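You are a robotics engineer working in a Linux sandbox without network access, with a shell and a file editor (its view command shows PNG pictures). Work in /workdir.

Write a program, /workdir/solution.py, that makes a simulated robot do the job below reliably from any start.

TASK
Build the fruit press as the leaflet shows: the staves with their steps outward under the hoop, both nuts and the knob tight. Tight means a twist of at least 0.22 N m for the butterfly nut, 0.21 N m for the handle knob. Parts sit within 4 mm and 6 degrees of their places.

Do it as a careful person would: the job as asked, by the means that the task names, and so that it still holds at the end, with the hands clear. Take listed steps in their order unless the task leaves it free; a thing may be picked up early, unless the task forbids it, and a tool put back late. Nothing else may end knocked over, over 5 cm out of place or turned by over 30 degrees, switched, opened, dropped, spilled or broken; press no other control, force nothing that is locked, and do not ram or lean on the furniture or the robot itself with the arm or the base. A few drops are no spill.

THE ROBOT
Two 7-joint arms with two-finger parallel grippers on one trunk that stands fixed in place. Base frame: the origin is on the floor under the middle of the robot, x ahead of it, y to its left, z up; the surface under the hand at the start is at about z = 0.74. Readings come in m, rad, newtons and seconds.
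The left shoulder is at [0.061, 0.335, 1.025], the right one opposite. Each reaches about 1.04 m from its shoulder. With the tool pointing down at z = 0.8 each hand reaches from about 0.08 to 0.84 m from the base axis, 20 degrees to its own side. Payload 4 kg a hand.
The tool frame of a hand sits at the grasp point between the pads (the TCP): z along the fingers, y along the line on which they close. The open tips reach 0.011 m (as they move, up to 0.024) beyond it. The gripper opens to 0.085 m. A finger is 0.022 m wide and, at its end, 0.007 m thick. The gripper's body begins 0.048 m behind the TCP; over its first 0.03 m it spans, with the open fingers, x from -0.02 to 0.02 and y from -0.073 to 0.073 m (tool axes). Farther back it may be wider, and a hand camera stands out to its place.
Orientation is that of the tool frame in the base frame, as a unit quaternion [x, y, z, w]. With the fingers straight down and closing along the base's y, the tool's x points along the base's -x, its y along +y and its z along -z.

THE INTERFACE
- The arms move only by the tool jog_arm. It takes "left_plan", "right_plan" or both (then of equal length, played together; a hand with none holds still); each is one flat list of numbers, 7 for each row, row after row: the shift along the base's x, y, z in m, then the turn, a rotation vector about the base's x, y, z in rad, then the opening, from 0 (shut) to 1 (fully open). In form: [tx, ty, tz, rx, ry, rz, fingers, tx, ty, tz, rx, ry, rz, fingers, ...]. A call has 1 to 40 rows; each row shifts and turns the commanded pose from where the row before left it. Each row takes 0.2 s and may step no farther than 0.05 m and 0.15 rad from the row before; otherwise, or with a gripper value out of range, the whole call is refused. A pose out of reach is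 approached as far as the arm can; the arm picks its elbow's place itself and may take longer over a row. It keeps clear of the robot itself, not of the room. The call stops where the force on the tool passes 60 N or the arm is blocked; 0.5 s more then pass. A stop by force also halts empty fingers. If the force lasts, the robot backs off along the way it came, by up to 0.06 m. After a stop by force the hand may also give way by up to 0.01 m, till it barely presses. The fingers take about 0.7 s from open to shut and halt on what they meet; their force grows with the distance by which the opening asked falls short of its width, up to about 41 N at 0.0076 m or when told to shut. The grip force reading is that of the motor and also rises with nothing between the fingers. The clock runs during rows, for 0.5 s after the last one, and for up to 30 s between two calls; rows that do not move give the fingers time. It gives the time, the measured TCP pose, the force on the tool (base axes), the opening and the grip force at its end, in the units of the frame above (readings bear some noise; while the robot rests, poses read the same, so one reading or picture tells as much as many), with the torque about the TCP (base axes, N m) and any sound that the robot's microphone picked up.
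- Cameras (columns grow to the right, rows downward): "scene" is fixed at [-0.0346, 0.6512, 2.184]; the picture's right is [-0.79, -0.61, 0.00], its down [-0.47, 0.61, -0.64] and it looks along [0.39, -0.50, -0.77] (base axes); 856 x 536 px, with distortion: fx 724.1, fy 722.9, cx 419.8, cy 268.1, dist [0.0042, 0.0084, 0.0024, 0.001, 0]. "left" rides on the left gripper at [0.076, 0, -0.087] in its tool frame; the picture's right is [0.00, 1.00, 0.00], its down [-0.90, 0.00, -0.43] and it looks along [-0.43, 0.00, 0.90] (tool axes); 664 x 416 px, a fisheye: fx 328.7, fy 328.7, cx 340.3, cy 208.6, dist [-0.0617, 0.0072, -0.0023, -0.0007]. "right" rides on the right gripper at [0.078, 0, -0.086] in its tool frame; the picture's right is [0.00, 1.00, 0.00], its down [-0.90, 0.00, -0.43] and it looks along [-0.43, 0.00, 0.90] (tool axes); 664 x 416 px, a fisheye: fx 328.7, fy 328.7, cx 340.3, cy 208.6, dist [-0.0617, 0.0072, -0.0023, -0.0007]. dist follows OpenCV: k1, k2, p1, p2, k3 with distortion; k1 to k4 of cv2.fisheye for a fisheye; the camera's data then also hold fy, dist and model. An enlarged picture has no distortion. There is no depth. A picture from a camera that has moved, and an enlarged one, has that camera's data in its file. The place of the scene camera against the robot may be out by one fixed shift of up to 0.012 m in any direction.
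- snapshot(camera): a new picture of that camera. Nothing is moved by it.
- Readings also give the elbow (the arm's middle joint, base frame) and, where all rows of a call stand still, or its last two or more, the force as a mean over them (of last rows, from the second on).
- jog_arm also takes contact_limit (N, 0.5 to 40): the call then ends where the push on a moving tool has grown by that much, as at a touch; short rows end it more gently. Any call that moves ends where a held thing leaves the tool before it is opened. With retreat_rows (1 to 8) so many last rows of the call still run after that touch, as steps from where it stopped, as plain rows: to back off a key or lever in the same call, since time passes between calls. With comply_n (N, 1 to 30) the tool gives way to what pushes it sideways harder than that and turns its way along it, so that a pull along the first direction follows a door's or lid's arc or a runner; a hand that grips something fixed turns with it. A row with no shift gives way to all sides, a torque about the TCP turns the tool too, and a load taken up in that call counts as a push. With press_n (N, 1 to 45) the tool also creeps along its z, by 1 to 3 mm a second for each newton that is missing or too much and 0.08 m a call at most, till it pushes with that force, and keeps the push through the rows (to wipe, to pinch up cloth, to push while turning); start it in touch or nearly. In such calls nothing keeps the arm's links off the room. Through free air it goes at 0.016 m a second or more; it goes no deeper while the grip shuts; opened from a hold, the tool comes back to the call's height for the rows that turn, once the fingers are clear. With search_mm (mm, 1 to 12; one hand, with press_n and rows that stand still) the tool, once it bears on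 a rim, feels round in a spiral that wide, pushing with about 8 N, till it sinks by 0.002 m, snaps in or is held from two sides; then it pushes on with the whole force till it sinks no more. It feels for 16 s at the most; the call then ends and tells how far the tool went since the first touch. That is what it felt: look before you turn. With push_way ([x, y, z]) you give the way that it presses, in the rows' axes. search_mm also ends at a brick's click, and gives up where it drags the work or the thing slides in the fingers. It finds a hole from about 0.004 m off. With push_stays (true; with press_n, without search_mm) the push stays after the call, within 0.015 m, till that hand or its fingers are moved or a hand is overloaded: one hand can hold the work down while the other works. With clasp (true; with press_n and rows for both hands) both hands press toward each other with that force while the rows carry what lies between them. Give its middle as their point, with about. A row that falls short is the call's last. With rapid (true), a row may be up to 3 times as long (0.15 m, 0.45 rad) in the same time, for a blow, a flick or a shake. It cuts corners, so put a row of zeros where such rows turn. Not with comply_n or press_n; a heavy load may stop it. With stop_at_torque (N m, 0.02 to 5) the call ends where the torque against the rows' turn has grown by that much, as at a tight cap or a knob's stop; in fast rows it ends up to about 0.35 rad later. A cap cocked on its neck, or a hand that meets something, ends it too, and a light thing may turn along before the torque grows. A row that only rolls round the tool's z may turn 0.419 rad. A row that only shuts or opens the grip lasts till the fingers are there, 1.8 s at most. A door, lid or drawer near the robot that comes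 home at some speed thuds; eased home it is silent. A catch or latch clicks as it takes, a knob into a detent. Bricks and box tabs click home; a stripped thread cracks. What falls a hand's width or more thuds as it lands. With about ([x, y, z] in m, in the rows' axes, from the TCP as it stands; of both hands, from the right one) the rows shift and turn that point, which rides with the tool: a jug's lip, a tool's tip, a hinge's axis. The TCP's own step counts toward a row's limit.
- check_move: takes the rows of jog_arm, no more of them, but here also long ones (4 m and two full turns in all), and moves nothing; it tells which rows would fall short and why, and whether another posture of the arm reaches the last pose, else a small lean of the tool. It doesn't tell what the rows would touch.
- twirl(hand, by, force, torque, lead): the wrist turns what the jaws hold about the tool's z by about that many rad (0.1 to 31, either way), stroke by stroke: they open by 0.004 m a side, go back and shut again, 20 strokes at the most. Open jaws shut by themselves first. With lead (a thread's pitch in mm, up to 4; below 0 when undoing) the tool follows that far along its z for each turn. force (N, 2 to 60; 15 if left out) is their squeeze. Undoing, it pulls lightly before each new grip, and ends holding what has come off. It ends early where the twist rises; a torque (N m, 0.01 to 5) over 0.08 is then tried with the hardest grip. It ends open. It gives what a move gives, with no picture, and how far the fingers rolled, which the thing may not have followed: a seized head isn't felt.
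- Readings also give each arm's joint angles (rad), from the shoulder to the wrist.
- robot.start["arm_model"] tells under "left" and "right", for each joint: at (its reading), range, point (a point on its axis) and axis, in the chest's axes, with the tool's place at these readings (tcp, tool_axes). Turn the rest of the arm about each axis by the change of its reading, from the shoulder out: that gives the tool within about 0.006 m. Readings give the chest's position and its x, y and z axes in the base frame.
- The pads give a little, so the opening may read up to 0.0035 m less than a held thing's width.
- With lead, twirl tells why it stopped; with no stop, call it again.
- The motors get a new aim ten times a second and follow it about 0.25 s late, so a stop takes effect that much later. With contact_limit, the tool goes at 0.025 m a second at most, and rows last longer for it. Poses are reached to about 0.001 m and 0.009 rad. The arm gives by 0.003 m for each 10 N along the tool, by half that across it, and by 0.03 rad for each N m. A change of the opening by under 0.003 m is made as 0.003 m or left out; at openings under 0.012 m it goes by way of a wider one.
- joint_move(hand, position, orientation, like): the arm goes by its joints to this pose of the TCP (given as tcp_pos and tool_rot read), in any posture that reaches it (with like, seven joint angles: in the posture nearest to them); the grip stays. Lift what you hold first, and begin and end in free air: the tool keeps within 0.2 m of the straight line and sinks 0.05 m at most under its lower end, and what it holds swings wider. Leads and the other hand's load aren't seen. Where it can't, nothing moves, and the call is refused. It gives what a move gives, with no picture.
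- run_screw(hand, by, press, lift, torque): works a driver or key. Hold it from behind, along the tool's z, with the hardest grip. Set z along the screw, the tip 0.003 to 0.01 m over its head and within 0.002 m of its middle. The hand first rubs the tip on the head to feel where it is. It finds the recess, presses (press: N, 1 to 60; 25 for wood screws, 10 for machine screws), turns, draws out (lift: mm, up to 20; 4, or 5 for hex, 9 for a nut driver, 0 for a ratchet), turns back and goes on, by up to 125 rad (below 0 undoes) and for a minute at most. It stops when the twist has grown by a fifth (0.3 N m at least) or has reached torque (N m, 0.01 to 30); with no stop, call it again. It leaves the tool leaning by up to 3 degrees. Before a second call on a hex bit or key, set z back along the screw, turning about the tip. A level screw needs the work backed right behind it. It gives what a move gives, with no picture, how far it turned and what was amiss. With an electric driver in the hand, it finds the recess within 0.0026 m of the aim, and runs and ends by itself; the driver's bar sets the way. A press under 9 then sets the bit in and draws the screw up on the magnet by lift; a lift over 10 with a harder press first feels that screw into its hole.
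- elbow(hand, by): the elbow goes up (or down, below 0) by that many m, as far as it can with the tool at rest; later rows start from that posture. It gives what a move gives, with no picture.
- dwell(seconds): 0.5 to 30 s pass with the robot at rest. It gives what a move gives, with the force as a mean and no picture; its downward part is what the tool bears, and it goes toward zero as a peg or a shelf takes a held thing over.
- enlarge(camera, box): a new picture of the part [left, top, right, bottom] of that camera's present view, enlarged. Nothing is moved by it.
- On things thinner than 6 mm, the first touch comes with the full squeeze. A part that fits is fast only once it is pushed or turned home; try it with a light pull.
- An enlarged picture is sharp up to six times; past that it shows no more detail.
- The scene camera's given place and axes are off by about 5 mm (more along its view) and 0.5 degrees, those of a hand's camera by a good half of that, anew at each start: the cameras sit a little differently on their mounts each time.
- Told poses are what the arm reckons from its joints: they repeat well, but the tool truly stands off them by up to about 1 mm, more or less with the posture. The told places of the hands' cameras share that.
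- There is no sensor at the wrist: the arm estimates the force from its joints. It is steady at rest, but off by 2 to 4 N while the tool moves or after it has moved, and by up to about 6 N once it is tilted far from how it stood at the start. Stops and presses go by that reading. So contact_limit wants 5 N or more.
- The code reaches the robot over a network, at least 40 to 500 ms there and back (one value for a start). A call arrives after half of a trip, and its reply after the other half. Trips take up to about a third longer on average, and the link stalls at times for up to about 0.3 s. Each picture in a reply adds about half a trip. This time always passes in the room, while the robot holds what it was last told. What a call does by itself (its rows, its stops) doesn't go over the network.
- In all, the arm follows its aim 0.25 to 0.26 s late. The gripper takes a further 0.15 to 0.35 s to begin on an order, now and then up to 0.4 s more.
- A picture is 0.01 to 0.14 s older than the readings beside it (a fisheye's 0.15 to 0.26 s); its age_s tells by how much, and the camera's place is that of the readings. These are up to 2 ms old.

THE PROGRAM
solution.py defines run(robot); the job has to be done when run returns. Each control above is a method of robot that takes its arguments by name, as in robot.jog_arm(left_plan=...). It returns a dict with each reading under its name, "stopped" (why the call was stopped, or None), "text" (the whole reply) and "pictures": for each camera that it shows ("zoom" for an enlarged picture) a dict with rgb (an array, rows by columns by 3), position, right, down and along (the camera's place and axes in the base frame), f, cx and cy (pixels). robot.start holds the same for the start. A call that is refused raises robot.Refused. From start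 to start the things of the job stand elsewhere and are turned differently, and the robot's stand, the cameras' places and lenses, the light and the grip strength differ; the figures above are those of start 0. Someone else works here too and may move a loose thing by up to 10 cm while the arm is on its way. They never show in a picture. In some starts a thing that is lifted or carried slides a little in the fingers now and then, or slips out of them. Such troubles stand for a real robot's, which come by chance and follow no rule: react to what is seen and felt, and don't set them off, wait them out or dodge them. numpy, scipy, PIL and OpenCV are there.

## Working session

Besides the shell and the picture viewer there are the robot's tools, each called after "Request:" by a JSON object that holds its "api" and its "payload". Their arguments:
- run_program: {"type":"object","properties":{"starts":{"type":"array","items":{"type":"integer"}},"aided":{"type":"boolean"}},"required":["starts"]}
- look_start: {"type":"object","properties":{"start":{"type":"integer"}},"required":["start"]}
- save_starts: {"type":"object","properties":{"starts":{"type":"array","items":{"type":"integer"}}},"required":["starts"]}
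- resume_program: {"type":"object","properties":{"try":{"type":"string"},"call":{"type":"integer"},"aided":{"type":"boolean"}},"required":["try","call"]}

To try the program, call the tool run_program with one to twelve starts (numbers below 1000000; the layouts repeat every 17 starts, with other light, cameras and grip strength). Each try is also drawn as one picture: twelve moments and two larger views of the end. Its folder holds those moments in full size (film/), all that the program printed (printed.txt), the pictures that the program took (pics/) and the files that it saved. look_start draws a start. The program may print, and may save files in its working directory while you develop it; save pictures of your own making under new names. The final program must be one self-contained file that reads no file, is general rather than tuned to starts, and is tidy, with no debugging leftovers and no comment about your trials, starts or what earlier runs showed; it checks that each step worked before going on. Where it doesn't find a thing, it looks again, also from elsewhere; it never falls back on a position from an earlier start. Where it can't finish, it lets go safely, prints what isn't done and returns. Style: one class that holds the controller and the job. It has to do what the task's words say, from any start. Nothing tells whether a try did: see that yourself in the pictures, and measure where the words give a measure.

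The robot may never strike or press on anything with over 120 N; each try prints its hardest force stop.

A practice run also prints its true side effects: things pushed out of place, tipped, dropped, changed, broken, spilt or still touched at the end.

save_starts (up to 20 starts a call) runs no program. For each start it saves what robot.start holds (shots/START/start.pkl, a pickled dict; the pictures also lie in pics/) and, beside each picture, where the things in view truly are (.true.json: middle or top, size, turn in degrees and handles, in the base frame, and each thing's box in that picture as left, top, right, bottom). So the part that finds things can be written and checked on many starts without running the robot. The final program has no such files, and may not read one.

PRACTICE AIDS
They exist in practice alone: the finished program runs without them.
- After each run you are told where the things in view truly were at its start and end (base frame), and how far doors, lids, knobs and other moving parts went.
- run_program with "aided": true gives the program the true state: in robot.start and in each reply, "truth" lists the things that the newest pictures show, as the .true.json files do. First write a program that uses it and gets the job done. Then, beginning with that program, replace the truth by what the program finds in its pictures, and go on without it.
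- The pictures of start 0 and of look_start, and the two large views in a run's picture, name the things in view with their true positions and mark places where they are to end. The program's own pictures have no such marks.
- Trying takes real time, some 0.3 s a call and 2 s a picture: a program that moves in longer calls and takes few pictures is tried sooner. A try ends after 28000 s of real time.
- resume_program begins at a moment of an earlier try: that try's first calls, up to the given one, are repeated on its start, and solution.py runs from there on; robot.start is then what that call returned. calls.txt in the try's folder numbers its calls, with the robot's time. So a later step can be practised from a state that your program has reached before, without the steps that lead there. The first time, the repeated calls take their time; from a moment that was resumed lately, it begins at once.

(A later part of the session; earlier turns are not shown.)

```bash
cd /workdir && sed -n 1,330p src/d_builder.py
```

```text
# ---------------------------------------------------------------- the controller and the job

class PressBuilder:
    """Keeps track of every thing on the table, and assembles the press with both arms.

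    A thing has a place relative to its parent: a hand, another thing, or the base frame (None).
    A setback raises RuntimeError; the step is then tried again after a new survey.
    """

    PARK = {hand: pose(0.42, 0.48 * SIDE[hand], 1.08, rz=90 * DEG * SIDE[hand]) @ DOWN for hand in HANDS}
    LOOKOUTS = ({"left": ((0.45, 0.47, 1.08), (0.6, 0.27, 1.05), (0.48, 0.05, 1.08)),
                 "right": ((0.45, -0.5, 1.08), (0.6, -0.33, 1.05), (0.48, -0.1, 1.08))},
                {"left": ((0.6, 0.42, 1.05), (0.42, 0.25, 1.06), (0.61, 0.1, 1.03)),
                 "right": ((0.6, -0.48, 1.05), (0.42, -0.3, 1.06), (0.61, -0.14, 1.03))})
    ATTEMPTS = 6
    GAP = 18 * MM

    def __init__(self, robot):
        self.robot = robot
        self.reading, self.tool = {}, {}
        self.note(robot.start)
        self.opening = {hand: 1.0 for hand in HANDS}
        self.mount = {hand: NOMINAL_MOUNT for hand in HANDS}
        self.lens = {hand: robot.start["pictures"][hand] for hand in HANDS}
        self.table_edge = MAP_X[0]
        self.surveys = 0
        self.things = {}
        for name in ("leaflet", "basin", "beam", "rack 1", "rack 2", "hoop", "handle", "nut 1", "nut 2", "knob"):
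            self.add(name)
        for k in range(10):
            self.add(f"stave {k + 1}", f"rack {k // 5 + 1}", RACK_SLOTS[k % 5])

    # ------------------------------------------------------------ what is where

    def add(self, name, parent=None, place=None):
        kind = name.split()[0]
        self.things[name] = Record(name=name, kind=kind, shape=SHAPES[kind], parent=parent, place=place, grasp=None)

    def where(self, thing):
        """The thing's pose in the base frame, or None while it is lost."""
        if thing.parent is None or thing.place is None:
            return thing.place
        parent = self.tool[thing.parent] if thing.parent in HANDS else self.where(self.things[thing.parent])
        return None if parent is None else parent @ thing.place

    def children(self, name):
        return [thing for thing in self.things.values() if thing.parent == name]

    def held(self, hand):
        return next(iter(self.children(hand)), None)

    def group(self, thing):
        return [thing] + self.children(thing.name)

    def bodies(self, things):
        return [(thing.shape, self.where(thing)) for thing in things if self.where(thing) is not None]

    def others(self, things):
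        names = [thing.name for thing in things if thing is not None]
        return [thing for thing in self.things.values() if thing.name not in names]

    def bulk(self, things):
        """Points that outline the things, in the base frame."""
        return np.vstack([np.zeros((0, 3))] + [apply(place, shape.bulk) for shape, place in self.bodies(things)])

    def attach(self, thing, parent):
        place = self.where(thing)
        if parent is not None:
            place = inv(self.tool[parent] if parent in HANDS else self.where(self.things[parent])) @ place
        thing.parent, thing.place = parent, place

    # ------------------------------------------------------------ moving

    def note(self, reply):
        self.reading.update(reply)
        for hand in HANDS:
            if hand + "_tcp_pos" in reply:
                self.tool[hand] = pose(*reply[hand + "_tcp_pos"], *Rotation.from_quat(reply[hand + "_tool_rot"]).as_rotvec())
        return reply

    def call(self, control, **arguments):
        try:
            return self.note(getattr(self.robot, control)(**arguments))
        except self.robot.Refused as refusal:
            raise RuntimeError(f"{control} was refused: {refusal}") from refusal

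    def width(self, hand):
        return self.reading[hand + "_width"]

    def jog(self, hand, rows, **options):
        """Plays rows of shift and turn; returns why they were stopped, if they were."""
        for first in range(0, len(rows), 40):
            plan = [float(value) for row in rows[first:first + 40] for value in (*row, self.opening[hand])]
            stopped = self.call("jog_arm", **{hand + "_plan": plan}, **options)["stopped"]
            if stopped:
                return stopped
        return None

    def move(self, hand, *goals, pace=0.045, **options):
        """Goes through the goals; returns why it was stopped, if it was."""
        here, rows = self.tool[hand], []
        roll = -SIDE[hand] * self.reading[hand + "_joint angles"][6]
        for goal in goals:
            for there in glide(hand, here, goal, roll, pace):
                rows.append(np.r_[there[:3, 3] - here[:3, 3], numbers(there @ inv(here))[3:]])
                here = there
            roll = 0.0
        return self.jog(hand, rows + [np.zeros(6)], **options)

    def go(self, hand, *goals, **options):
        """A move through free air, which has to arrive, and with what the hand holds."""
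        stopped = self.move(hand, *goals, **options)
        self.check_hold(hand)
        if stopped:
            raise RuntimeError(f"the {hand} hand was stopped: {stopped}")
        miss = numbers(inv(goals[-1]) @ self.tool[hand])
        if norm(miss[:3]) > 0.01 or norm(miss[3:]) > 0.05:
            raise RuntimeError(f"the {hand} hand fell short")

    def set_width(self, hand, width):
        self.opening[hand] = min(1.0, width / FULL_WIDTH)
        self.jog(hand, [np.zeros(6)])

    def check_hold(self, hand):
        thing = self.held(hand)
        if thing is not None and self.width(hand) < max(0.5 * thing.grasp.width, thing.grasp.width - 0.012):
            thing.parent = thing.place = None
            raise RuntimeError(f"the {thing.name} left the fingers")

    def cruise_height(self, hand, tool):
        """The height of the TCP at which the hand, so turned, and its load pass over everything."""
        lowest = apply(tool, gripper_model(0.0).bulk)[:, 2].min()
        load = self.held(hand)
        if load is not None:
            lowest = min(lowest, apply(tool @ load.place, load.shape.bulk)[:, 2].min())
        top = self.bulk(self.others([load, self.things["leaflet"]]))[:, 2].max(initial=TABLE + 0.18)
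        return tool[2, 3] - lowest + top + 0.015

    def travel(self, hand, goal, width=None):
        """Goes up, over everything and down to the goal, with the other hand out of the way."""
        for other in HANDS:
            if other != hand and SIDE[other] * self.tool[other][1, 3] < 0.4:
                self.park(other)
        here = self.tool[hand]
        height = max(self.cruise_height(hand, here), self.cruise_height(hand, goal))
        if width is not None:
            self.go(hand, *ascent(hand, here, height))
            self.opening[hand] = min(1.0, width / FULL_WIDTH)
            here = self.tool[hand]
        self.go(hand, *ascent(hand, here, height), *ascent(hand, goal, height)[::-1], goal)

    def park(self, hand):
        self.go(hand, *ascent(hand, self.tool[hand], self.cruise_height(hand, self.tool[hand])), self.PARK[hand])

    # ------------------------------------------------------------ seeing

    def picture(self, hand, points=None):
        """A view from the hand's camera: the whole of it, or enlarged on these points."""
        if points is None:
            picture = self.call("snapshot", camera=hand)["pictures"][hand]
        else:
            lens = self.lens[hand]
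            wide = Record(camera=self.tool[hand] @ self.mount[hand], f=lens["f"], centre=(lens["cx"], lens["cy"]),
                          fisheye=lens["dist"][:4])
            size = np.array(lens["rgb"].shape[1::-1])
            pixels = np.clip(project(wide, points), 0, size)
            side = int(np.clip(np.ptp(pixels, axis=0).max() + 30, 110, size[1]))
            corner = np.clip((pixels.min(0) + pixels.max(0) - side) / 2, 0, size - side).astype(int)
            picture = self.call("enlarge", camera=hand, box=[*corner.tolist(), *(corner + side).tolist()])["pictures"]["zoom"]
        view = make_view(picture, self.mount[hand], self.width(hand))
        self.tool[hand] = view.tool
        return view

    def calibrate(self, hand):
        """Learns how the camera sits on its mount from the open pads."""
        pads = pads_model()
        views = []
        for chosen, limits in ((pads.points, (0.007,) * 3 + (0.008,) * 3),
                               (pads.points[pads.points[:, 1] > 0], (0.002,) * 3 + (0.01,) * 3),
                               (pads.points[pads.points[:, 1] < 0], (0.002,) * 3 + (0.01,) * 3)):
            views.append(self.picture(hand, apply(self.tool[hand], chosen)))
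            for view in views:
                view.camera = self.mount[hand]
            motion, agreement = fit_edges(views, [(pads, np.eye(4))], lambda view: [], self.mount[hand], limits)
            self.mount[hand] = inv(motion) @ self.mount[hand]
        if agreement < 0.6:
            raise RuntimeError(f"the {hand} camera could not be calibrated")

    def match(self, views, things, frame, limits):
        """Fits things, as one rigid group, to the views; the rest of the scene may hide parts of them."""
        rest = self.bodies(self.others(things))
        return fit_edges(views, self.bodies(things), lambda view: rest + [(gripper_model(view.width, False), view.tool)],
                         frame, limits)

    def refit(self, views, thing, leeway):
        """Corrects the place of a thing that stands on the table; returns how well the views agree."""
        x, y = thing.place[:2, 3]
        thing.place = pose(x, y, TABLE, rz=heading(thing.place[:3, 0]))
        leeway = min(leeway, thing.shape.radius / 2)
        limits = (leeway, 0.05 if thing.kind == "leaflet" else leeway, 0.002, 0.004, 0.004, leeway / thing.shape.radius)
        motion, agreement = self.match(views, self.group(thing), thing.place, limits)
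        thing.place = motion @ thing.place
        return agreement

    def refit_held(self, view, thing):
        """Corrects the place of a thing between the pads; a slide is believed only if it fits clearly better."""
        pads = view.tool @ pose(z=0.014)
        turn = 1 / max(thing.shape.radius, 0.02)
        motion, agreement = self.match([view], [thing], pads, (0.001, 0.0006, 0.001, 0.012, 0.001 * turn, 0.015))
        slid = self.match([view], [thing], pads, (0.004, 0.0006, 0.007, 0.012, 0.004 * turn, 0.015))
        if slid[1] > agreement + 0.12:
            motion, agreement = slid
        thing.place = inv(view.tool) @ motion @ self.where(thing)
        return agreement

    def search(self, views, thing):
        """Seeks a lost thing all over the table, first by its colour and outline and then by its edges."""
        colour, yaws = LOOKS[thing.kind]
        members = [(thing.shape, np.eye(4))] + [(child.shape, child.place) for child in self.children(thing.name)]
        nearest = self.table_edge
        if thing.kind == "leaflet":
            members, nearest = [(model([box(0, 14, -211, 211, 0, 6, "paper")]), np.eye(4))], nearest + 0.2
        maps = colour_maps(views, colour, self.bodies(self.things.values()))
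        allowed = np.broadcast_to((MAP_X > nearest)[:, None], maps[0].shape)
        best, best_place = 0.0, None
        for likeness, thing.place in best_matches(maps, stencil(members), np.array(yaws) * DEG, allowed, 4):
            agreement = self.refit(views, thing, 0.013) if likeness > 0.2 else 0.0
            if agreement > 0.35 and likeness + agreement > max(best, 0.85):
                best, best_place = likeness + agreement, thing.place
        thing.place = best_place

    def survey(self):
        """Looks over the whole table, confirms what is known and seeks what is not."""
        views = []
        for hand in sorted(HANDS, key=lambda hand: SIDE[hand] * self.tool[hand][1, 3]):
            spots = self.LOOKOUTS[self.surveys % 2][hand]
            if self.held(hand) is None:
                self.park(hand)
                self.opening[hand] = 1.0
            for spot in spots[::-1]:
                self.travel(hand, pose(*spot, rz=90 * DEG * SIDE[hand]) @ DOWN)
                views.append(add_maps(self.picture(hand)))
        self.surveys += 1
        if self.table_edge == MAP_X[0]:
            floor = colour_maps(views, "warm", [])[0][:140, np.abs(MAP_Y) < 0.5].mean(1)
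            self.table_edge = MAP_X[3 + np.argmax(floor[:-6] - floor[6:])]
        loose = self.children(None)
        for thing in loose:
            if thing.place is not None and thing.kind != "leaflet" and self.refit(views, thing, 0.004) < 0.5:
                thing.place = None
        for thing in loose:
            if thing.place is None:
                self.search(views, thing)

    def observe(self, hand, thing, points=None):
        """Measures a thing, with what stands in it, and what the hand holds, in one enlarged picture."""
        load = self.held(hand)
        view = self.picture(hand, self.bulk([thing]) if points is None else points)
        root = thing if thing.parent is None else self.things[thing.parent]
        if self.refit([view], root, 0.006) < 0.4:
            root.place = None
            raise RuntimeError(f"the {root.name} is not where it was")
        if load is not None and self.refit_held(view, load) < 0.3:
            raise RuntimeError(f"the {load.name} sits askew in the fingers")
        return view

    # ------------------------------------------------------------ planning

    @staticmethod
    def clearance(tool, width, obstacles):
        """The least distance of the gripper from the obstacle points; the table has to be clear by 1 mm."""
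        gripper = gripper_model(round(width, 3))
        if apply(tool, gripper.bulk)[:, 2].min() < TABLE + 1 * MM:
            return 0.0
        local = apply(inv(tool), obstacles)
        local = local[((local > gripper.low - 0.01) & (local < gripper.high + 0.01)).all(1)]
        return distances(gripper, local).min(initial=0.01)

    def approachable(self, hand, tool, width, obstacles):
        way = [raised(tool, height) for height in (0, 0.01, 0.02, 0.035)] + ascent(hand, tool, 0.95)
        return all(self.clearance(step, width, obstacles) > 2.5 * MM for step in way)

    def plan(self, thing, seats, final=True):
        """The easiest (hand, grasp, seat's index) that takes a thing from where it is to one of the seats."""
        start, options = self.where(thing), []
        lift = 0.02 if thing.kind == "stave" else 0.008
        for hand, grip in itertools.product(HANDS, GRASPS[thing.kind]):
            cost = grip.cost + strain(hand, start @ grip.place) + strain(hand, raised(start @ grip.place, lift))
            if np.isfinite(cost) and (grip.final or not final):
                for index, seat in enumerate(seats):
                    above = raised(seat @ grip.place, ENTRY[thing.kind] + 0.008)
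                    options.append((cost + 2 * strain(hand, above), hand, grip, index))
        everything, rest = self.bulk(self.things.values()), self.bulk(self.others([thing]))
        blocked = set()
        for cost, hand, grip, index in sorted(options, key=lambda option: option[0]):
            if np.isfinite(cost) and (hand, id(grip)) not in blocked:
                if not self.approachable(hand, start @ grip.place, grip.width + self.GAP, everything):
                    blocked.add((hand, id(grip)))
                elif self.approachable(hand, seats[index] @ grip.place, grip.width + 0.012, rest):
                    return hand, grip, index
        return None

    # ------------------------------------------------------------ handling

    def take(self, hand, thing, grip):
        """Comes down on a thing, measuring it on the way, and shuts the fingers on it."""
        width = grip.width + self.GAP
        target = self.where(thing) @ grip.place
        self.travel(hand, ascent(hand, target, self.cruise_height(hand, target))[-1], width)
        self.observe(hand, thing)
        for height in [0.035] if target[2, 3] > 0.83 else [0.1, 0.035]:
            self.go(hand, drawn_in(hand, raised(self.where(thing) @ grip.place, height)), pace=0.03)
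            self.observe(hand, thing)
        target = self.where(thing) @ grip.place
        self.go(hand, drawn_in(hand, raised(target, 0.025)), target, contact_limit=12)
        self.set_width(hand, 0)
        if abs(self.width(hand) - grip.width + 1.5 * MM) > 3.5 * MM:
            self.set_width(hand, width)
            raise RuntimeError(f"the fingers missed the {thing.name}")
        x, _, z, _, turn, _ = numbers(inv(self.tool[hand]) @ target)
        thing.parent, thing.place, thing.grasp = hand, pose(x, 0, z, ry=turn) @ inv(grip.place), grip

    def release(self, hand, parent):
        thing = self.held(hand)
        self.attach(thing, parent)
        self.set_width(hand, thing.grasp.width + 0.012)

    def align(self, hand, thing, holder, seat):
        """Brings the held thing to just above its entry, by pictures that show it together with its seat."""
        def above(height):
```

```bash
cd /workdir && sed -n 331,800p src/d_builder.py; cat dev/debug.py dev/build.sh dev/x.py dev/sim.py dev/off.py
```

```text
            return raised(self.where(holder) @ seat, ENTRY[thing.kind] + height) @ inv(thing.place)

        def error():
            return numbers(inv(above(0.003) @ thing.place) @ self.where(thing))

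        def look():
            load, near = self.bulk([thing]), self.bulk(self.group(holder))
            near = near[norm(near - (self.where(holder) @ seat)[:3, 3], axis=1) < thing.shape.radius + 0.02]
            self.observe(hand, holder, np.vstack((load, near)))

        cruise = self.cruise_height(hand, above(0))
        if self.tool[hand][2, 3] > above(0.03)[2, 3] or norm(error()[:2]) > 0.01:
            self.travel(hand, ascent(hand, above(0.03), cruise)[-1])
            look()
            self.go(hand, *ascent(hand, above(0.008), self.tool[hand][2, 3])[::-1], above(0.008), pace=0.03)
        for _ in range(3):
            look()
            off = error()
            self.debug("align", np.round(off * 1000, 1))
            self.go(hand, above(0.003))
            if norm(off[:2]) < 1.5 * MM and norm(off[3:]) * thing.shape.radius < 1.5 * MM:
                break
        for _ in range(2):
            off = (above(0.003) @ thing.place - self.where(thing))[:2, 3]
            self.debug("left", np.round(error() * 1000, 1))
            if norm(off) > 0.5 * MM:
                self.go(hand, pose(*0.8 * off) @ self.tool[hand])

    def lower(self, hand, distance, force):
        """Goes straight down till the tool meets that force; returns how far it went."""
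        height = self.tool[hand][2, 3]
        self.move(hand, raised(self.tool[hand], -distance), pace=0.004, contact_limit=force)
        self.check_hold(hand)
        return height - self.tool[hand][2, 3]

    def gap(self, thing, holder, seat):
        """How far a thing stands above its seat."""
        return self.where(thing)[2, 3] - (self.where(holder) @ seat)[2, 3]

    def insert(self, hand, thing, holder, seat):
        """Sets the held thing into its seat, or onto the start of its thread; feels for the way in if need be."""
        engaged = ENTRY[thing.kind] - 0.005 if thing.kind in THREADED else 0.006
        force = 8 if thing.kind in THREADED else 14
        for _ in range(3):
            self.align(hand, thing, holder, seat)
            self.lower(hand, self.gap(thing, holder, seat) + 0.006, force)
            self.debug("gap", thing.name, round(self.gap(thing, holder, seat) * 1000, 1))
            if self.gap(thing, holder, seat) > engaged:
                self.jog(hand, [np.zeros(6)] * 3, press_n=force, search_mm=5, push_way=[0, 0, -1])
                self.debug("gap", thing.name, round(self.gap(thing, holder, seat) * 1000, 1))
            if self.gap(thing, holder, seat) < engaged:
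                return
            self.go(hand, raised(self.tool[hand], ENTRY[thing.kind] + 0.008 - self.gap(thing, holder, seat)))
        raise RuntimeError(f"the {thing.name} did not go in")

    def tighten(self, hand, thing):
        """Turns a nut or the knob, which is on its stud and between the jaws, down till it is tight."""
        basin = self.things["basin"]
        for _ in range(10):
            reply = self.call("twirl", hand=hand, by=4 * np.pi, force=15, torque=TWIST, lead=PITCH / MM)
            self.opening[hand] = self.width(hand) / FULL_WIDTH
            stand = inv(self.where(basin)) @ self.tool[hand] @ inv(thing.grasp.place)
            thing.parent, thing.place = "basin", pose(*thing.seat[:2, 3], stand[2, 3], rz=heading(stand[:3, 0]))
            view = self.picture(hand, apply(self.where(thing), 1.8 * thing.shape.bulk))
            self.match([view], self.others([thing]) and [t for t in self.group(basin) if t is not thing], self.where(basin), (0.003, 0.003, 0.001, 0.004, 0.004, 0.01))
            motion, agreement = self.match([view], [thing], self.where(thing), (0.001, 0.001, 0.004, 0.01, 0.01, 0.3))
            thing.place = inv(self.where(basin)) @ motion @ self.where(thing)
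            self.debug("gap", self.gap(thing, basin, thing.seat), reply["stopped"], reply[hand + "_moment"])
            if reply["stopped"]:
                return
            grips = [grip for grip in GRASPS[thing.kind] if grip.final]
            poses = [self.where(thing) @ grip.place for grip in grips]
            best = min(range(len(grips)), key=lambda k: abs(roll_of(hand, poses[k]) - 1.0))
            thing.grasp = grips[best]
            self.go(hand, pose(*poses[best][:3, 3], rz=heading(poses[best][:3, 0])) @ DOWN)
            self.set_width(hand, 0)

    def fit(self, hand, thing, seat):
        basin = self.things["basin"]
        self.insert(hand, thing, basin, seat)
        thing.seat = seat
        if thing.kind in THREADED:
            self.tighten(hand, thing)
        else:
            self.release(hand, "basin")
            thing.place = seat
        self.go(hand, drawn_in(hand, raised(self.tool[hand], 0.04)), pace=0.02)
        view = self.observe(hand, thing)
        turn = 0.008 / thing.shape.radius
        self.match([view], [thing], self.where(thing), (0.001, 0.001, 0.01, turn / 3, turn / 3, 0.02))

    def open_seats(self, kind, seats):
        taken = [thing.place[:3, 3] for thing in self.children("basin") if thing.kind == kind]
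        return [seat for seat in seats if all(norm(seat[:3, 3] - place) > 0.02 for place in taken)]

    def build(self, steps=STEPS):
        basin = self.things["basin"]
        for title, kind, seats in steps:
            while free := self.open_seats(kind, seats):
                parts = [thing for thing in self.things.values() if thing.kind == kind and thing.parent != "basin"]
                thing = min(parts, key=lambda thing: norm(self.where(thing)[:3, 3] - SHOULDER["left"]))
                hand, grip, index = self.plan(thing, [self.where(basin) @ seat for seat in free])
                self.take(hand, thing, grip)
                self.fit(hand, thing, free[index])

    def run(self):
        for hand in HANDS:
            self.park(hand)
        for hand in HANDS:
            self.calibrate(hand)
        self.survey()
        self.build()


def run(robot):
    PressBuilder(robot).run()


# ======================================================================== dev only
import pickle, traceback, time as _time
_Base = PressBuilder
def _log(*a):
    with open("log.txt", "a") as f: print(*a, file=f)
class PressBuilder(_Base):
    n = 0; calls = 0; SAVE = True
    def debug(self, *a): _log("   ", *a)
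    def call(self, control, **k):
        t0 = _time.time(); r = _Base.call(self, control, **k); self.calls += 1; self.spent = getattr(self, 'spent', {}); self.spent[control] = round(self.spent.get(control, 0) + _time.time() - t0, 1)
        if control not in ("enlarge", "snapshot"):
            h = k.get("hand") or ("left" if "left_plan" in k else "right")
            o = {a: b for a, b in k.items() if not a.endswith("_plan") and a != "hand"}
            _log(f"#{self.calls} t{r['time']:.0f} {control[:5]} {h[0]} n{len(k.get(h + '_plan', [])) // 7}", o or "", r[h + "_tcp_pos"], "F", r[h + "_contact_force"], "w", r[h + "_width"], "q7", r[h + "_joint angles"][6], "el", round(r[h + "_elbow"][2], 2), ("STOP " + r["stopped"].replace("the force on the tool changed by as much as", "limit")[8:90]) if r["stopped"] else "")
            if control != "jog_arm" or "search_mm" in k: _log("      TEXT", " | ".join(l for l in r["text"].split("\n") if not l.startswith(("left_", "right_", "chest", "time"))))
        else: self._pic = list(r["pictures"].values())[-1] if control == "snapshot" else r["pictures"]["zoom"]
        self.last = r
        try:
            st = {a: b for a, b in self.__dict__.items() if a in ("opening", "mount", "table_edge", "surveys")}
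            st["things"] = {n: {a: b for a, b in t.__dict__.items() if a != "shape"} for n, t in self.things.items()}
            self.states = getattr(self, "states", {}); self.states[self.calls] = pickle.dumps(st)
        except Exception as e: _log("state", e)
        return r
    def picture(self, hand, points=None):
        v = _Base.picture(self, hand, points); self.n += 1; v.n = self.n; v.rgb = self._pic["rgb"]; v.im = None
        d = {a: b for a, b in self._pic.items() if a != "rgb"}; d.update(width=v.width, mount=self.mount[hand], hand=hand, call=self.calls, things={n: (t.parent, t.place, self.where(t)) for n, t in self.things.items()})
        pickle.dump(d, open(f"v{v.n:03d}.pkl", "wb")); cv2.imwrite(f"v{v.n:03d}.jpg", v.rgb[:, :, ::-1], [1, 95])
        return v
    def match(self, views, things, frame, limits, *a, **k):
        m, ag = _Base.match(self, views, things, frame, limits, *a, **k)
        if len(views) <= 2 and views[0].fisheye is None:
            for v in views:
                if v.im is None: v.im = np.ascontiguousarray(v.rgb[:, :, ::-1])
                pts = visible_edges(v, [(s, m @ p) for s, p in self.bodies(things)], self.bodies(self.others(things)) + [(gripper_model(v.width, False), v.tool)])[0]
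                for u in project(v, pts): cv2.circle(v.im, tuple(np.round(u * 16).astype(int)), 12, (255, 255, 0) if things[0].parent else (0, 255, 0), -1, cv2.LINE_AA, 4)
                cv2.imwrite(f"o{v.n:03d}.jpg", v.im, [1, 88])
            _log(f"    v{v.n} fit {things[0].name}+{len(things) - 1} ag {ag:.2f} n {len(pts)} d", np.round(numbers(inv(frame) @ m @ frame) * 1000, 1))
        return m, ag
    def survey(self, *a, **k):
        _Base.survey(self, *a, **k)
        _log("SURVEY edge", round(self.table_edge, 3), {t.name: None if t.place is None else np.round(numbers(t.place), 3)[[0, 1, 5]].tolist() for t in self.children(None)})
    def restore(self, path, call):
        st = pickle.loads(pickle.load(open(path, "rb"))[call]); th = st.pop("things"); self.__dict__.update(st)
        for n, d in th.items(): self.things[n].__dict__.update(d)
def run(robot):
    np.set_printoptions(suppress=True, linewidth=200)
    for h in HANDS:
        if h not in robot.start['pictures']: robot.start['pictures'][h] = robot.snapshot(camera=h)['pictures'][h]
    b = PressBuilder(robot); t0 = _time.time()
    try: MAIN(b)
    except Exception: _log(traceback.format_exc()); print(traceback.format_exc()[-100:])
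    _log("real", round(_time.time() - t0), getattr(b, "spent", "")); pickle.dump(getattr(b, "states", {}), open("states.pkl", "wb"))
def MAIN(b): b.run()
#!/bin/bash
# build.sh [final | extra.py]
cd /workdir
if [ "$1" = final ]; then cat src/[a-z]_*.py > solution.py; else cat src/[a-z]_*.py dev/debug.py $1 > solution.py; fi
python3 -m py_compile solution.py && wc -l solution.py
def MAIN(b):
    b.restore("/workdir/runs/015_start16/states.pkl", 21)
    hand = "right"; thing = b.held(hand); basin = b.things["basin"]
    thing.seat = min(STEPS[4][2], key=lambda s: norm(b.where(basin) @ s - b.where(thing)))
    b.tighten(hand, thing)
    b.go(hand, drawn_in(hand, raised(b.tool[hand], 0.04)), pace=0.02)
    b.build(STEPS[5:])
from off import *
exec(open('/workdir/src/d_builder.py').read())
class Fake:
    class Refused(Exception): pass
    start=pickle.load(open('/workdir/shots/0/start.pkl','rb'))
EDGE={}
def world(s):
    b=PressBuilder(Fake()); b.debug=lambda *a:None; T=truth(s); st=[]; k=0
    for t in T:
        y=t['yaw']*DEG; P=pose(*t['centre'][:2],TABLE,rz=y); n=t['name'].split()[-1]
        if n=='basin': b.things[n].place=P@pose(y=.0155)
        elif n=='stave': st.append(P)
        elif n=='nut': k+=1; b.things[f'nut {k}'].place=P
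        else: b.things[n].place=P
    for r in (1,2):
        mids=[P for P in st if sum(norm(Q[:3,3]-P[:3,3])<.075 and abs((inv(P)@Q)[1,3])<.006 for Q in st)==5]
        b.things[f'rack {r}'].place=mids[r-1]
    return b
if __name__=='__main__':
  for s in range(17):
    b=world(s); basin=b.things['basin']; t0=time.time()
    if norm(basin.place[:2,3]-SHOULDER['left'][:2])>.62: basin.place[:2,3]=(.56,-.02)
    o=f'{s} maxd {max(norm(b.where(t)[:2,3]-SHOULDER["left"][:2]) for t in b.things.values() if t.kind=="stave"):.3f} '
    for title,kind,seats in STEPS:
        for t in [t for t in b.things.values() if t.kind==kind and t.place is not None and t.parent!='basin']:
            free=b.open_seats(kind,seats)
            if not free: break
            c=b.plan(t,[basin.place@x for x in free])
            if c is None: o+=f' [{t.name} {np.round(b.where(t)[:2,3],2)} {round(heading(b.where(t)[:3,0])/DEG)}]'
            t.parent,t.place='basin',free[c[2] if c else 0]
    print(o,round(time.time()-t0,1))
import sys,pickle,time,glob
exec(''.join(open(f).read() for f in sorted(glob.glob('/workdir/src/[a-c]_*.py'))))
from mont import mont
from layouts import truth
def pic(path):
    p=pickle.load(open(path+'.pkl','rb')); p['rgb']=cv2.imread(path+'.png')[:,:,::-1]; return p
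def view_of(path,mount=NOMINAL_MOUNT):
    p=pic(path); v=make_view(p,mount,p.get('width',FULL_WIDTH)); v.rgb=p['rgb']; return v
def draw(v,sets,scale=1):
    im=cv2.resize(np.ascontiguousarray(v.rgb[:,:,::-1]),None,fx=scale,fy=scale)
    for (b,bl),col in zip(sets,[(0,255,0),(255,255,0),(255,0,255)]*9):
        for u in project(v,visible_edges(v,b,bl)[0]): cv2.circle(im,tuple(np.round(((u+.5)*scale-.5)*16).astype(int)),10,col,-1,cv2.LINE_AA,4)
    return im
PADS=pads_model()
def calib(d):
    mount=NOMINAL_MOUNT
    for names,lim in((('f',),(.007,.007,.007,.008,.008,.008)),(('f','fa','fb'),(.002,.002,.002,.01,.01,.01))):
        vs=[view_of(d+n,mount) for n in names]
        for v in vs: v.camera=mount
        m,sc=fit_edges(vs,[(PADS,np.eye(4))],lambda v:[],mount,lim); mount=inv(m)@mount
    return mount,sc
def load(run,n):
    """view n of a dev run, with .things {name:(parent,place,where)}"""
    d=sorted(glob.glob(f'/workdir/runs/{run:03d}_*'))[0] if isinstance(run,int) else run
    p=pickle.load(open(f'{d}/v{n:03d}.pkl','rb')); p['rgb']=cv2.imread(f'{d}/v{n:03d}.jpg')[:,:,::-1]
    v=make_view(p,p['mount'],p['width']); v.rgb=p['rgb']; v.things=p['things']; v.hand=p['hand']; v.mount=p['mount']; return v
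np.set_printoptions(suppress=True,linewidth=200,precision=2)
```

```bash
cd /workdir && cat dev/layouts.py dev/mont.py; ls runs; nproc; free -g; ls start0/pics; cat runs/014_start16/log.txt | head -120
```

```text
import json,glob,numpy as np,cv2
def truth(s):
    out={}
    for f in glob.glob(f'/workdir/shots/{s}/pics/*.true.json'):
        d=json.load(open(f))
        d=d if isinstance(d,list) else d.get('things',d)
        for t in d:
            key=(t['name'],tuple(np.round(t.get('centre',t.get('middle',[0,0,0])),3)))
            out[key]=t
    return list(out.values())
if __name__=='__main__':
    for t in truth(0): print(t)
def draw(s,S=420):
    im=np.full((int(S*0.75),int(S*1.4),3),235,np.uint8)
    def P(x,y): return (int((0.62-y)*S),int((0.98-x)*S))
    def poly(c,yaw,pts,col):
        a=np.radians(yaw); R=np.array([[np.cos(a),-np.sin(a)],[np.sin(a),np.cos(a)]])
        cv2.polylines(im,[np.array([P(*(np.array(c[:2])+R@np.array(p))) for p in pts])],True,col,1,cv2.LINE_AA)
    rc=lambda a,b,y=0:[(-a,-b+y),(a,-b+y),(a,b+y),(-a,b+y)]
    ci=lambda r,x=0,y=0:[(x+r*np.cos(t),y+r*np.sin(t)) for t in np.linspace(0,6.283,30)]
    for sh in(.335,-.335):
        for r,c in((.69,(200,200,160)),(.73,(160,200,200))): poly((.061,sh),0,[(r*np.cos(t),r*np.sin(t)) for t in np.linspace(0,6.283,120)],c)
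    for t in truth(s):
        n,c,y=t['name'],t['centre'],t['yaw']
        if n=='press basin':
            poly(c,y,ci(.086,0,.0155),(0,0,200)); poly(c,y,ci(.007,.098,.0155),(0,0,0)); poly(c,y,ci(.007,-.098,.0155),(0,0,0)); poly(c,y,rc(.015,.015,-.086),(0,0,200))
        elif n=='stave': poly(c,y,rc(.014,.0055),(0,80,160))
        elif n=='hoop': poly(c,y,ci(.062),(200,0,200)); poly(c,y,rc(.006,.084),(200,0,200))
        elif n=='press beam': poly(c,y,rc(.112,.016),(0,140,200)); poly(c,y,ci(.046),(0,140,200))
        elif n=='press handle': poly(c,y,rc(.067,.008),(0,0,255))
        else: poly(c,y,rc(.019,.006),(255,0,0))
    cv2.putText(im,str(s),(5,20),0,.7,(0,0,0),2)
    for x in(.3,.5,.7): cv2.putText(im,str(x),(0,P(x,0)[1]),0,.4,(90,90,90),1)
    for y in(-.6,-.3,0,.3): cv2.putText(im,str(y),(P(0,y)[0]-8,im.shape[0]-4),0,.4,(90,90,90),1)
    return im
if __name__=='__main__':
    from mont import mont
    mont([draw(s,330) for s in range(17)],4,'/tmp/a.png')
import sys,cv2,numpy as np
def mont(files,cols=2,out='/tmp/a.png',scale=1.0,label=True,gain=1.0):
    ims=[cv2.imread(f) if isinstance(f,str) else f for f in files]
    ims=[cv2.resize(i,None,fx=scale,fy=scale,interpolation=cv2.INTER_AREA if scale<1 else cv2.INTER_CUBIC) if scale!=1 else i for i in ims]
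    H=max(i.shape[0] for i in ims); W=max(i.shape[1] for i in ims)
    rows=(len(ims)+cols-1)//cols
    o=np.zeros((rows*H,cols*W,3),np.uint8)
    for k,i in enumerate(ims):
        y,x=(k//cols)*H,(k%cols)*W
        o[y:y+i.shape[0],x:x+i.shape[1]]=np.clip(i*gain,0,255) if gain!=1 else i
        if label and isinstance(files[k],str): cv2.putText(o,'/'.join(files[k].split('/')[-1:])[:-4],(x+4,y+16),0,0.5,(0,255,255),1)
    cv2.imwrite(out,o)
if __name__=='__main__':
    mont(sys.argv[3:],int(sys.argv[1]),scale=float(sys.argv[2]))
002_start3
003_start12
004_start12
005_start12
006_start14
006_start16
006_start22
006_start9
007_start22
007_start33
007_start9
008_start0
008_start1
008_start10
008_start12
008_start13
008_start14
008_start4
008_start9
009_start9
010_start9
011_start9
012_start9
013_start9
014_start16
015_start16
016_start16
017_start16
018_start16
019_start16
2
               total        used        free      shared  buff/cache   available
Mem:               3           0           3           0           0           3
Swap:              0           0           0
000_left.json
000_left.png
000_right.json
000_right.png
000_scene.json
000_scene.png
#1 t9 jog_a l n39  [0.4205, 0.4793, 1.0803] F [0.1, -0.1, 0.7] w 0.0852 q7 -1.115 el 1.44 
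#2 t17 jog_a r n39  [0.4198, -0.4797, 1.0777] F [0.8, 1.0, 1.0] w 0.0852 q7 -1.148 el 1.44 
#9 t23 jog_a r n3  [0.4202, -0.4805, 1.0798] F [1.6, 0.4, -1.5] w 0.0852 q7 -1.14 el 1.44 
#10 t27 jog_a r n14  [0.4795, -0.0994, 1.0801] F [1.8, -0.8, 1.0] w 0.0852 q7 -2.128 el 1.41 
#12 t31 jog_a r n11  [0.6002, -0.3304, 1.05] F [0.4, 2.2, 0.7] w 0.0852 q7 -1.592 el 1.38 
#14 t35 jog_a r n11  [0.45, -0.5001, 1.0801] F [2.5, -0.1, -2.8] w 0.0852 q7 -1.162 el 1.43 
#16 t37 jog_a l n3  [0.4204, 0.4801, 1.0802] F [-0.6, -0.9, 0.6] w 0.0852 q7 -1.119 el 1.44 
#17 t41 jog_a l n15  [0.4806, 0.0501, 1.0793] F [1.7, -0.1, 0.8] w 0.0852 q7 -2.161 el 1.4 
#19 t45 jog_a l n11  [0.599, 0.2697, 1.0505] F [0.1, -1.6, 0.2] w 0.0852 q7 -1.66 el 1.38 
#21 t49 jog_a l n11  [0.4503, 0.4697, 1.08] F [0.5, 0.6, 1.2] w 0.0852 q7 -1.185 el 1.43 
SURVEY edge 0.328 {'leaflet': [0.803, -0.051, 0.023], 'basin': [0.44, -0.049, 1.448], 'beam': [0.731, -0.365, 0.348], 'rack 1': [0.665, 0.183, 1.518], 'rack 2': [0.583, 0.223, 1.555], 'hoop': [0.438, 0.201, 1.994], 'handle': [0.519, -0.326, 1.502], 'nut 1': [0.705, -0.045, 2.308], 'nut 2': [0.462, -0.246, 1.798], 'knob': [0.452, -0.447, 0.048]}
#23 t59 jog_a l n2  [0.45, 0.4692, 1.0801] F [0.8, 0.4, 0.6] w 0.0852 q7 -1.187 el 1.43 
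#24 t67 jog_a l n29  [0.587, 0.2965, 0.9597] F [0.6, -1.3, 0.3] w 0.0244 q7 1.26 el 1.36 
    v13 fit rack 2+5 ag 0.98 n 243 d [-0.6 -0.1  0.   0.1 -0.   1.3]
#26 t70 jog_a l n6  [0.5868, 0.2938, 0.8854] F [1.1, 1.1, 0.9] w 0.0244 q7 1.222 el 1.34 
    v14 fit rack 2+5 ag 0.94 n 223 d [-0.1 -0.3  0.1 -0.2 -0.1 -0.1]
#28 t73 jog_a l n3 {'contact_limit': 12} [0.5864, 0.2938, 0.8509] F [1.4, -0.5, 0.9] w 0.0244 q7 1.203 el 1.33 
#29 t74 jog_a l n1  [0.5868, 0.2944, 0.8515] F [1.3, 0.3, 1.1] w 0.0064 q7 1.203 el 1.33 
#30 t80 jog_a l n21  [0.3938, -0.0754, 1.0407] F [2.3, 0.9, -0.2] w 0.0064 q7 -0.002 el 1.38 
    v15 fit basin+0 ag 0.86 n 1617 d [-0.4  0.3 -1.3 -0.   0.3 -1.3]
    v15 fit stave 10+0 ag 0.77 n 166 d [-0.  -0.   0.   1.  -0.1 -0.4]
    v15 fit stave 10+0 ag 0.80 n 166 d [-0.4 -0.   0.5  0.8  2.5 -0.6]
#32 t83 jog_a l n10  [0.393, -0.0764, 0.8813] F [1.4, -1.3, -0.2] w 0.0064 q7 -0.084 el 1.34 
    v16 fit basin+0 ag 0.77 n 1197 d [ 0.2  0.1 -1.1 -0.3 -0.4 -0.5]
    v16 fit stave 10+0 ag 0.71 n 155 d [-0.  -0.1 -0.   0.8  1.1 -0.4]
    v16 fit stave 10+0 ag 0.69 n 155 d [-0.2 -0.1 -0.1  0.8  4.2 -0.2]
    align [-0.2  0.1  5.  -0.6 -0.4 -1.9]
#34 t86 jog_a l n2  [0.3938, -0.076, 0.8763] F [2.2, -0.8, 0.0] w 0.0064 q7 -0.093 el 1.34 
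    left [-0.6 -0.2  0.2  0.4 -0.7  9.2]
#35 t87 jog_a l n2  [0.3925, -0.0756, 0.8763] F [1.4, -1.0, 0.7] w 0.0064 q7 -0.093 el 1.34 
    left [ 0.4  0.7  0.2  0.4 -0.7  7.5]
#36 t88 jog_a l n2  [0.3935, -0.0752, 0.8761] F [0.1, -0.9, 0.5] w 0.0064 q7 -0.091 el 1.34 
#37 t91 jog_a l n10 {'contact_limit': 14} [0.3937, -0.0758, 0.8552] F [0.0, 1.3, 10.8] w 0.0064 q7 -0.101 el 1.33 
    gap stave 10 0.9
#38 t93 jog_a l n1  [0.3936, -0.0755, 0.8551] F [2.2, -1.6, -0.8] w 0.018 q7 -0.101 el 1.33 
#39 t95 jog_a l n5  [0.394, -0.0756, 0.8893] F [1.6, 0.5, 0.1] w 0.018 q7 -0.08 el 1.35 
    v17 fit basin+1 ag 0.76 n 476 d [-0.5 -0.3 -0.4 -0.2  0.2  3.2]
    v17 fit stave 10+0 ag 0.80 n 171 d [ 0.  -0.   1.  -0.8  3.7  1.5]
#41 t98 jog_a l n5  [0.3933, -0.0759, 0.9596] F [1.2, 0.0, -0.6] w 0.018 q7 -0.045 el 1.37 
#42 t102 jog_a l n14  [0.5874, 0.2594, 0.9587] F [-1.0, -1.9, 0.5] w 0.024 q7 1.18 el 1.35 
    v18 fit rack 2+4 ag 0.97 n 320 d [ 0.1  0.1  0.1 -0.1  0.   0.6]
#44 t105 jog_a l n6  [0.5859, 0.2576, 0.8857] F [2.3, 0.4, -0.6] w 0.024 q7 1.126 el 1.34 
    v19 fit rack 2+4 ag 0.94 n 261 d [-0.1 -0.   0.2 -0.3 -0.2 -0.8]
#46 t109 jog_a l n3 {'contact_limit': 12} [0.5855, 0.2588, 0.8511] F [0.7, 0.2, 0.4] w 0.024 q7 1.107 el 1.32 
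#47 t111 jog_a l n1  [0.5856, 0.2588, 0.8514] F [0.6, 0.3, 0.5] w 0.0064 q7 1.108 el 1.32 
#48 t116 jog_a l n20  [0.4181, -0.0989, 1.0411] F [1.6, -0.7, 0.3] w 0.0064 q7 -0.41 el 1.37 
    v20 fit basin+1 ag 0.89 n 1655 d [ 0.3  0.4 -1.2 -0.4  0.3 -2.7]
    v20 fit stave 9+0 ag 0.73 n 167 d [ 0.   0.1  0.   1.6  0.4 -0.6]
    v20 fit stave 9+0 ag 0.80 n 167 d [ 0.   0.1  0.5  1.8 -0.8 -0.6]
#50 t119 jog_a l n10  [0.4165, -0.0984, 0.8808] F [1.3, -1.3, -1.2] w 0.0064 q7 -0.408 el 1.34 
    v21 fit basin+1 ag 0.88 n 1118 d [-0.   0.1 -1.5 -0.   0.1 -0.3]
    v21 fit stave 9+0 ag 0.74 n 167 d [ 0.  -0.1 -0.   1.3  1.6 -1.3]
    v21 fit stave 9+0 ag 0.74 n 166 d [ 0.  -0.1 -0.1  1.5  2.7 -1.2]
    align [-0.1  0.2  4.7 -0.9  3.7 -0.9]
#52 t122 jog_a l n2  [0.4167, -0.0984, 0.8766] F [0.2, -1.0, 0.0] w 0.0064 q7 -0.408 el 1.34 
    left [-0.6  0.5  1.1 -1.4  4.2 -0.8]
#53 t123 jog_a l n2  [0.4168, -0.0972, 0.8761] F [1.1, -0.9, 0.6] w 0.0064 q7 -0.407 el 1.34 
    left [-0.2 -0.6  0.6 -1.4  4.2 -0.8]
#54 t124 jog_a l n2  [0.4159, -0.0976, 0.876] F [1.7, -1.4, 0.4] w 0.0064 q7 -0.408 el 1.34 
#55 t128 jog_a l n11 {'contact_limit': 14} [0.4164, -0.0985, 0.8552] F [-2.0, 2.4, 12.3] w 0.0064 q7 -0.408 el 1.33 
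    gap stave 9 1.5
#56 t130 jog_a l n1  [0.4162, -0.0984, 0.8551] F [0.2, -0.3, 0.3] w 0.018 q7 -0.408 el 1.33 
#57 t132 jog_a l n5  [0.4164, -0.0981, 0.8882] F [1.2, -0.6, -0.1] w 0.018 q7 -0.414 el 1.34 
    v22 fit basin+2 ag 0.76 n 556 d [ 0.  -0.3 -0.3 -0.5 -0.4 -6.5]
    v22 fit stave 9+0 ag 0.76 n 163 d [-0.  -0.   1.3 -1.2 -1.7  2.7]
#59 t134 jog_a l n5  [0.4159, -0.098, 0.9597] F [0.6, -1.0, 0.7] w 0.018 q7 -0.419 el 1.36 
#60 t138 jog_a l n14  [0.5864, 0.2232, 0.9584] F [2.6, -1.9, 0.5] w 0.024 q7 1.297 el 1.37 
    v23 fit rack 2+3 ag 0.96 n 287 d [ 0.1 -0.1  0.2 -0.1 -0.  -0.1]
#62 t141 jog_a l n6  [0.5853, 0.2216, 0.886] F [1.2, -0.8, 0.8] w 0.024 q7 1.262 el 1.35 
    v24 fit rack 2+3 ag 0.91 n 281 d [ 0.1  0.   0.3 -0.3 -0.  -0.3]
#64 t145 jog_a l n3 {'contact_limit': 12} [0.5853, 0.2221, 0.8509] F [1.3, -0.2, 1.0] w 0.024 q7 1.278 el 1.34 
#65 t146 jog_a l n1  [0.5853, 0.2221, 0.8511] F [1.4, -0.3, 1.0] w 0.0064 q7 1.278 el 1.34 
#66 t151 jog_a l n19  [0.3871, -0.0431, 1.0405] F [2.3, -0.4, -0.1] w 0.0064 q7 0.731 el 1.4 
    v25 fit basin+2 ag 0.87 n 1600 d [-0.2 -0.3 -1.5 -0.1  0.6  6.2]
    v25 fit stave 8+0 ag 0.81 n 155 d [ 0.1 -0.2  0.1  2.4  1.3 -0.4]
    v25 fit stave 8+0 ag 0.80 n 166 d [-0.3 -0.1  0.8  2.9  4.8 -1.1]
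#68 t155 jog_a l n10  [0.3868, -0.0443, 0.8797] F [1.9, -0.5, -1.0] w 0.0064 q7 0.674 el 1.36 
    v26 fit basin+2 ag 0.88 n 1248 d [ 0.3  0.1 -1.   0.6  0.8  1.1]
    v26 fit stave 8+0 ag 0.73 n 120 d [ 0.  -0.   0.  -0.   0.8  0.6]
    v26 fit stave 8+0 ag 0.73 n 120 d [-0.2 -0.   0.4 -0.1  4.4  0.7]
    align [ 0.4 -0.2  4.1 -1.5 -4.2  0.4]
#70 t157 jog_a l n2  [0.3868, -0.044, 0.8759] F [0.5, -0.3, 0.8] w 0.0064 q7 0.682 el 1.37 
    left [-1.3  0.5  0.2  2.2  7.2  2. ]
#71 t158 jog_a l n2  [0.3878, -0.0437, 0.876] F [-1.0, -0.4, 1.0] w 0.0064 q7 0.684 el 1.36 
    left [-0.9 -0.4  0.3  2.2  7.2  2. ]
#72 t160 jog_a l n2  [0.3875, -0.0428, 0.8762] F [0.7, -1.2, 0.2] w 0.0064 q7 0.684 el 1.37 
#73 t163 jog_a l n11 {'contact_limit': 14} [0.3881, -0.0434, 0.8551] F [0.9, -1.2, 0.9] w 0.0064 q7 0.675 el 1.36 STOP in row 11 (left hand): limit was asked; the commanded pose now lies on the row's l
    gap stave 8 1.2
#74 t165 jog_a l n1  [0.3881, -0.0434, 0.8551] F [1.2, -1.4, 0.1] w 0.018 q7 0.675 el 1.36 
#75 t167 jog_a l n5  [0.3883, -0.0438, 0.8955] F [1.8, -0.9, -0.8] w 0.018 q7 0.691 el 1.37 
    v27 fit basin+3 ag 0.77 n 527 d [-0.1  0.  -0.7 -0.3  0.7 -0.4]
    v27 fit stave 8+0 ag 0.78 n 135 d [ 0.  -0.   0.7 -0.5  4.8  1.9]
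#77 t169 jog_a l n5  [0.3882, -0.0436, 0.9598] F [1.5, -0.1, -0.3] w 0.018 q7 0.71 el 1.39 
#78 t177 jog_a l n30  [0.5856, 0.1864, 0.9596] F [-0.4, -1.9, -0.6] w 0.024 q7 -1.585 el 1.36 
    v28 fit rack 2+2 ag 0.94 n 293 d [-0.3  0.4  0.1 -0.9  0.   1. ]
#80 t180 jog_a l n6  [0.585, 0.186, 0.8852] F [0.6, -0.4, -0.2] w 0.024 q7 -1.552 el 1.34 
    v29 fit rack 2+2 ag 0.91 n 287 d [-0.4  0.   0.2 -0.9  0.1  0.7]
#82 t183 jog_a l n3 {'contact_limit': 12} [0.5848, 0.1858, 0.8508] F [1.2, -1.5, -0.2] w 0.024 q7 -1.534 el 1.33 
#83 t185 jog_a l n1  [0.5849, 0.1858, 0.8511] F [1.1, -1.4, -0.3] w 0.0064 q7 -1.534 el 1.33 
#84 t190 jog_a l n22  [0.4302, 0.003, 1.041] F [2.0, -0.5, -0.4] w 0.0064 q7 -0.857 el 1.4 
    v30 fit basin+3 ag 0.87 n 1940 d [-0.  -0.  -0.7 -0.5 -0.3  0.6]
    v30 fit stave 7+0 ag 0.68 n 153 d [-0.1 -0.2 -0.1 -0.7 -2.8 -0.4]
    v30 fit stave 7+0 ag 0.74 n 154 d [-0.4 -0.1 -0.1 -0.7 -2.3 -0.4]
#86 t194 jog_a l n10  [0.4295, 0.0019, 0.8803] F [1.7, 0.6, -0.3] w 0.0064 q7 -0.827 el 1.37 
    v31 fit basin+3 ag 0.81 n 1104 d [-0.2  0.2 -1.2 -0.5  0.1 -0.9]
    v31 fit stave 7+0 ag 0.76 n 163 d [-0.1  0.1 -0.1 -1.2  0.2  1.1]
    v31 fit stave 7+0 ag 0.79 n 165 d [-0.2  0.1 -0.2 -0.9  1.   1.3]
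    align [ 0.7  0.3  4.9  1.  -6.5 -3.6]
#88 t197 jog_a l n2  [0.4293, 0.0018, 0.8763] F [0.2, -0.3, 0.6] w 0.0064 q7 -0.819 el 1.37 
    left [-0.8 -0.6  1.  -1.9  2.7 -4. ]
#89 t198 jog_a l n2  [0.4306, 0.0023, 0.8761] F [0.1, -0.4, -0.2] w 0.0064 q7 -0.817 el 1.37 
    left [ 0.6 -0.4  0.8 -1.9  2.7 -4. ]
#90 t199 jog_a l n2  [0.4291, 0.0026, 0.876] F [1.2, -0.6, 0.3] w 0.0064 q7 -0.817 el 1.37 
#91 t202 jog_a l n11 {'contact_limit': 14} [0.4296, 0.0015, 0.8548] F [0.4, 1.1, 12.0] w 0.0064 q7 -0.812 el 1.36 
    gap stave 7 1.3
#92 t205 jog_a l n1  [0.4294, 0.0016, 0.8547] F [2.3, 1.0, -0.3] w 0.018 q7 -0.815 el 1.36 
#93 t207 jog_a l n5  [0.4297, 0.0029, 0.8876] F [2.2, -0.2, 0.5] w 0.018 q7 -0.82 el 1.37 
    v32 fit basin+4 ag 0.87 n 481 d [ 0.2  0.1 -1.  -0.7  0.4  1.3]
    v32 fit stave 7+0 ag 0.89 n 158 d [ 0.  -0.   1.  -1.   1.2 -1.1]
#95 t209 jog_a l n5  [0.429, 0.0024, 0.9601] F [0.8, 0.1, -1.0] w 0.018 q7 -0.838 el 1.39 
```

View /workdir/start0/pics/000_scene.png

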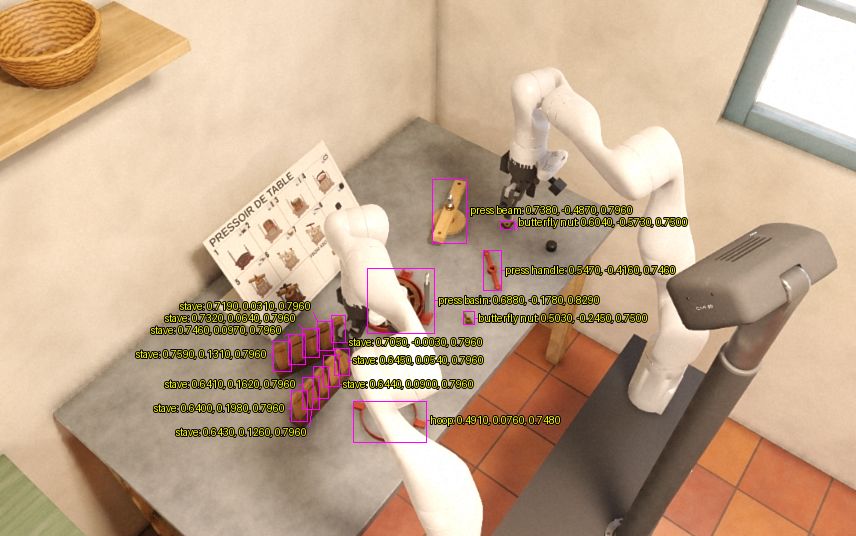

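```bash
cd /workdir/dev && python3 layouts.py >/dev/null; python3 sim.py
```

```text
0 maxd 0.727  [stave 6 [ 0.71 -0.  ] 68] [stave 9 [0.75 0.1 ] 68] [stave 10 [0.76 0.13] 68] 0.1
1 maxd 0.768  0.1
2 maxd 0.713  0.1
3 maxd 0.708  [stave 2 [0.58 0.08] 88] 0.1
4 maxd 0.690  [nut 2 [ 0.48 -0.1 ] -151] 0.1
5 maxd 0.633  0.1
6 maxd 0.705  0.1
7 maxd 0.662  0.1
8 maxd 0.654  [nut 1 [ 0.38 -0.42] 175] 0.1
9 maxd 0.640  0.1
10 maxd 0.683  0.1
11 maxd 0.631  [stave 1 [0.57 0.07] 93] 0.1
12 maxd 0.597  0.1
13 maxd 0.705  [nut 1 [0.48 0.03] 124] 0.1
14 maxd 0.568  [nut 1 [ 0.39 -0.31] 158] 0.1
15 maxd 0.668  0.1
16 maxd 0.641  0.1
```

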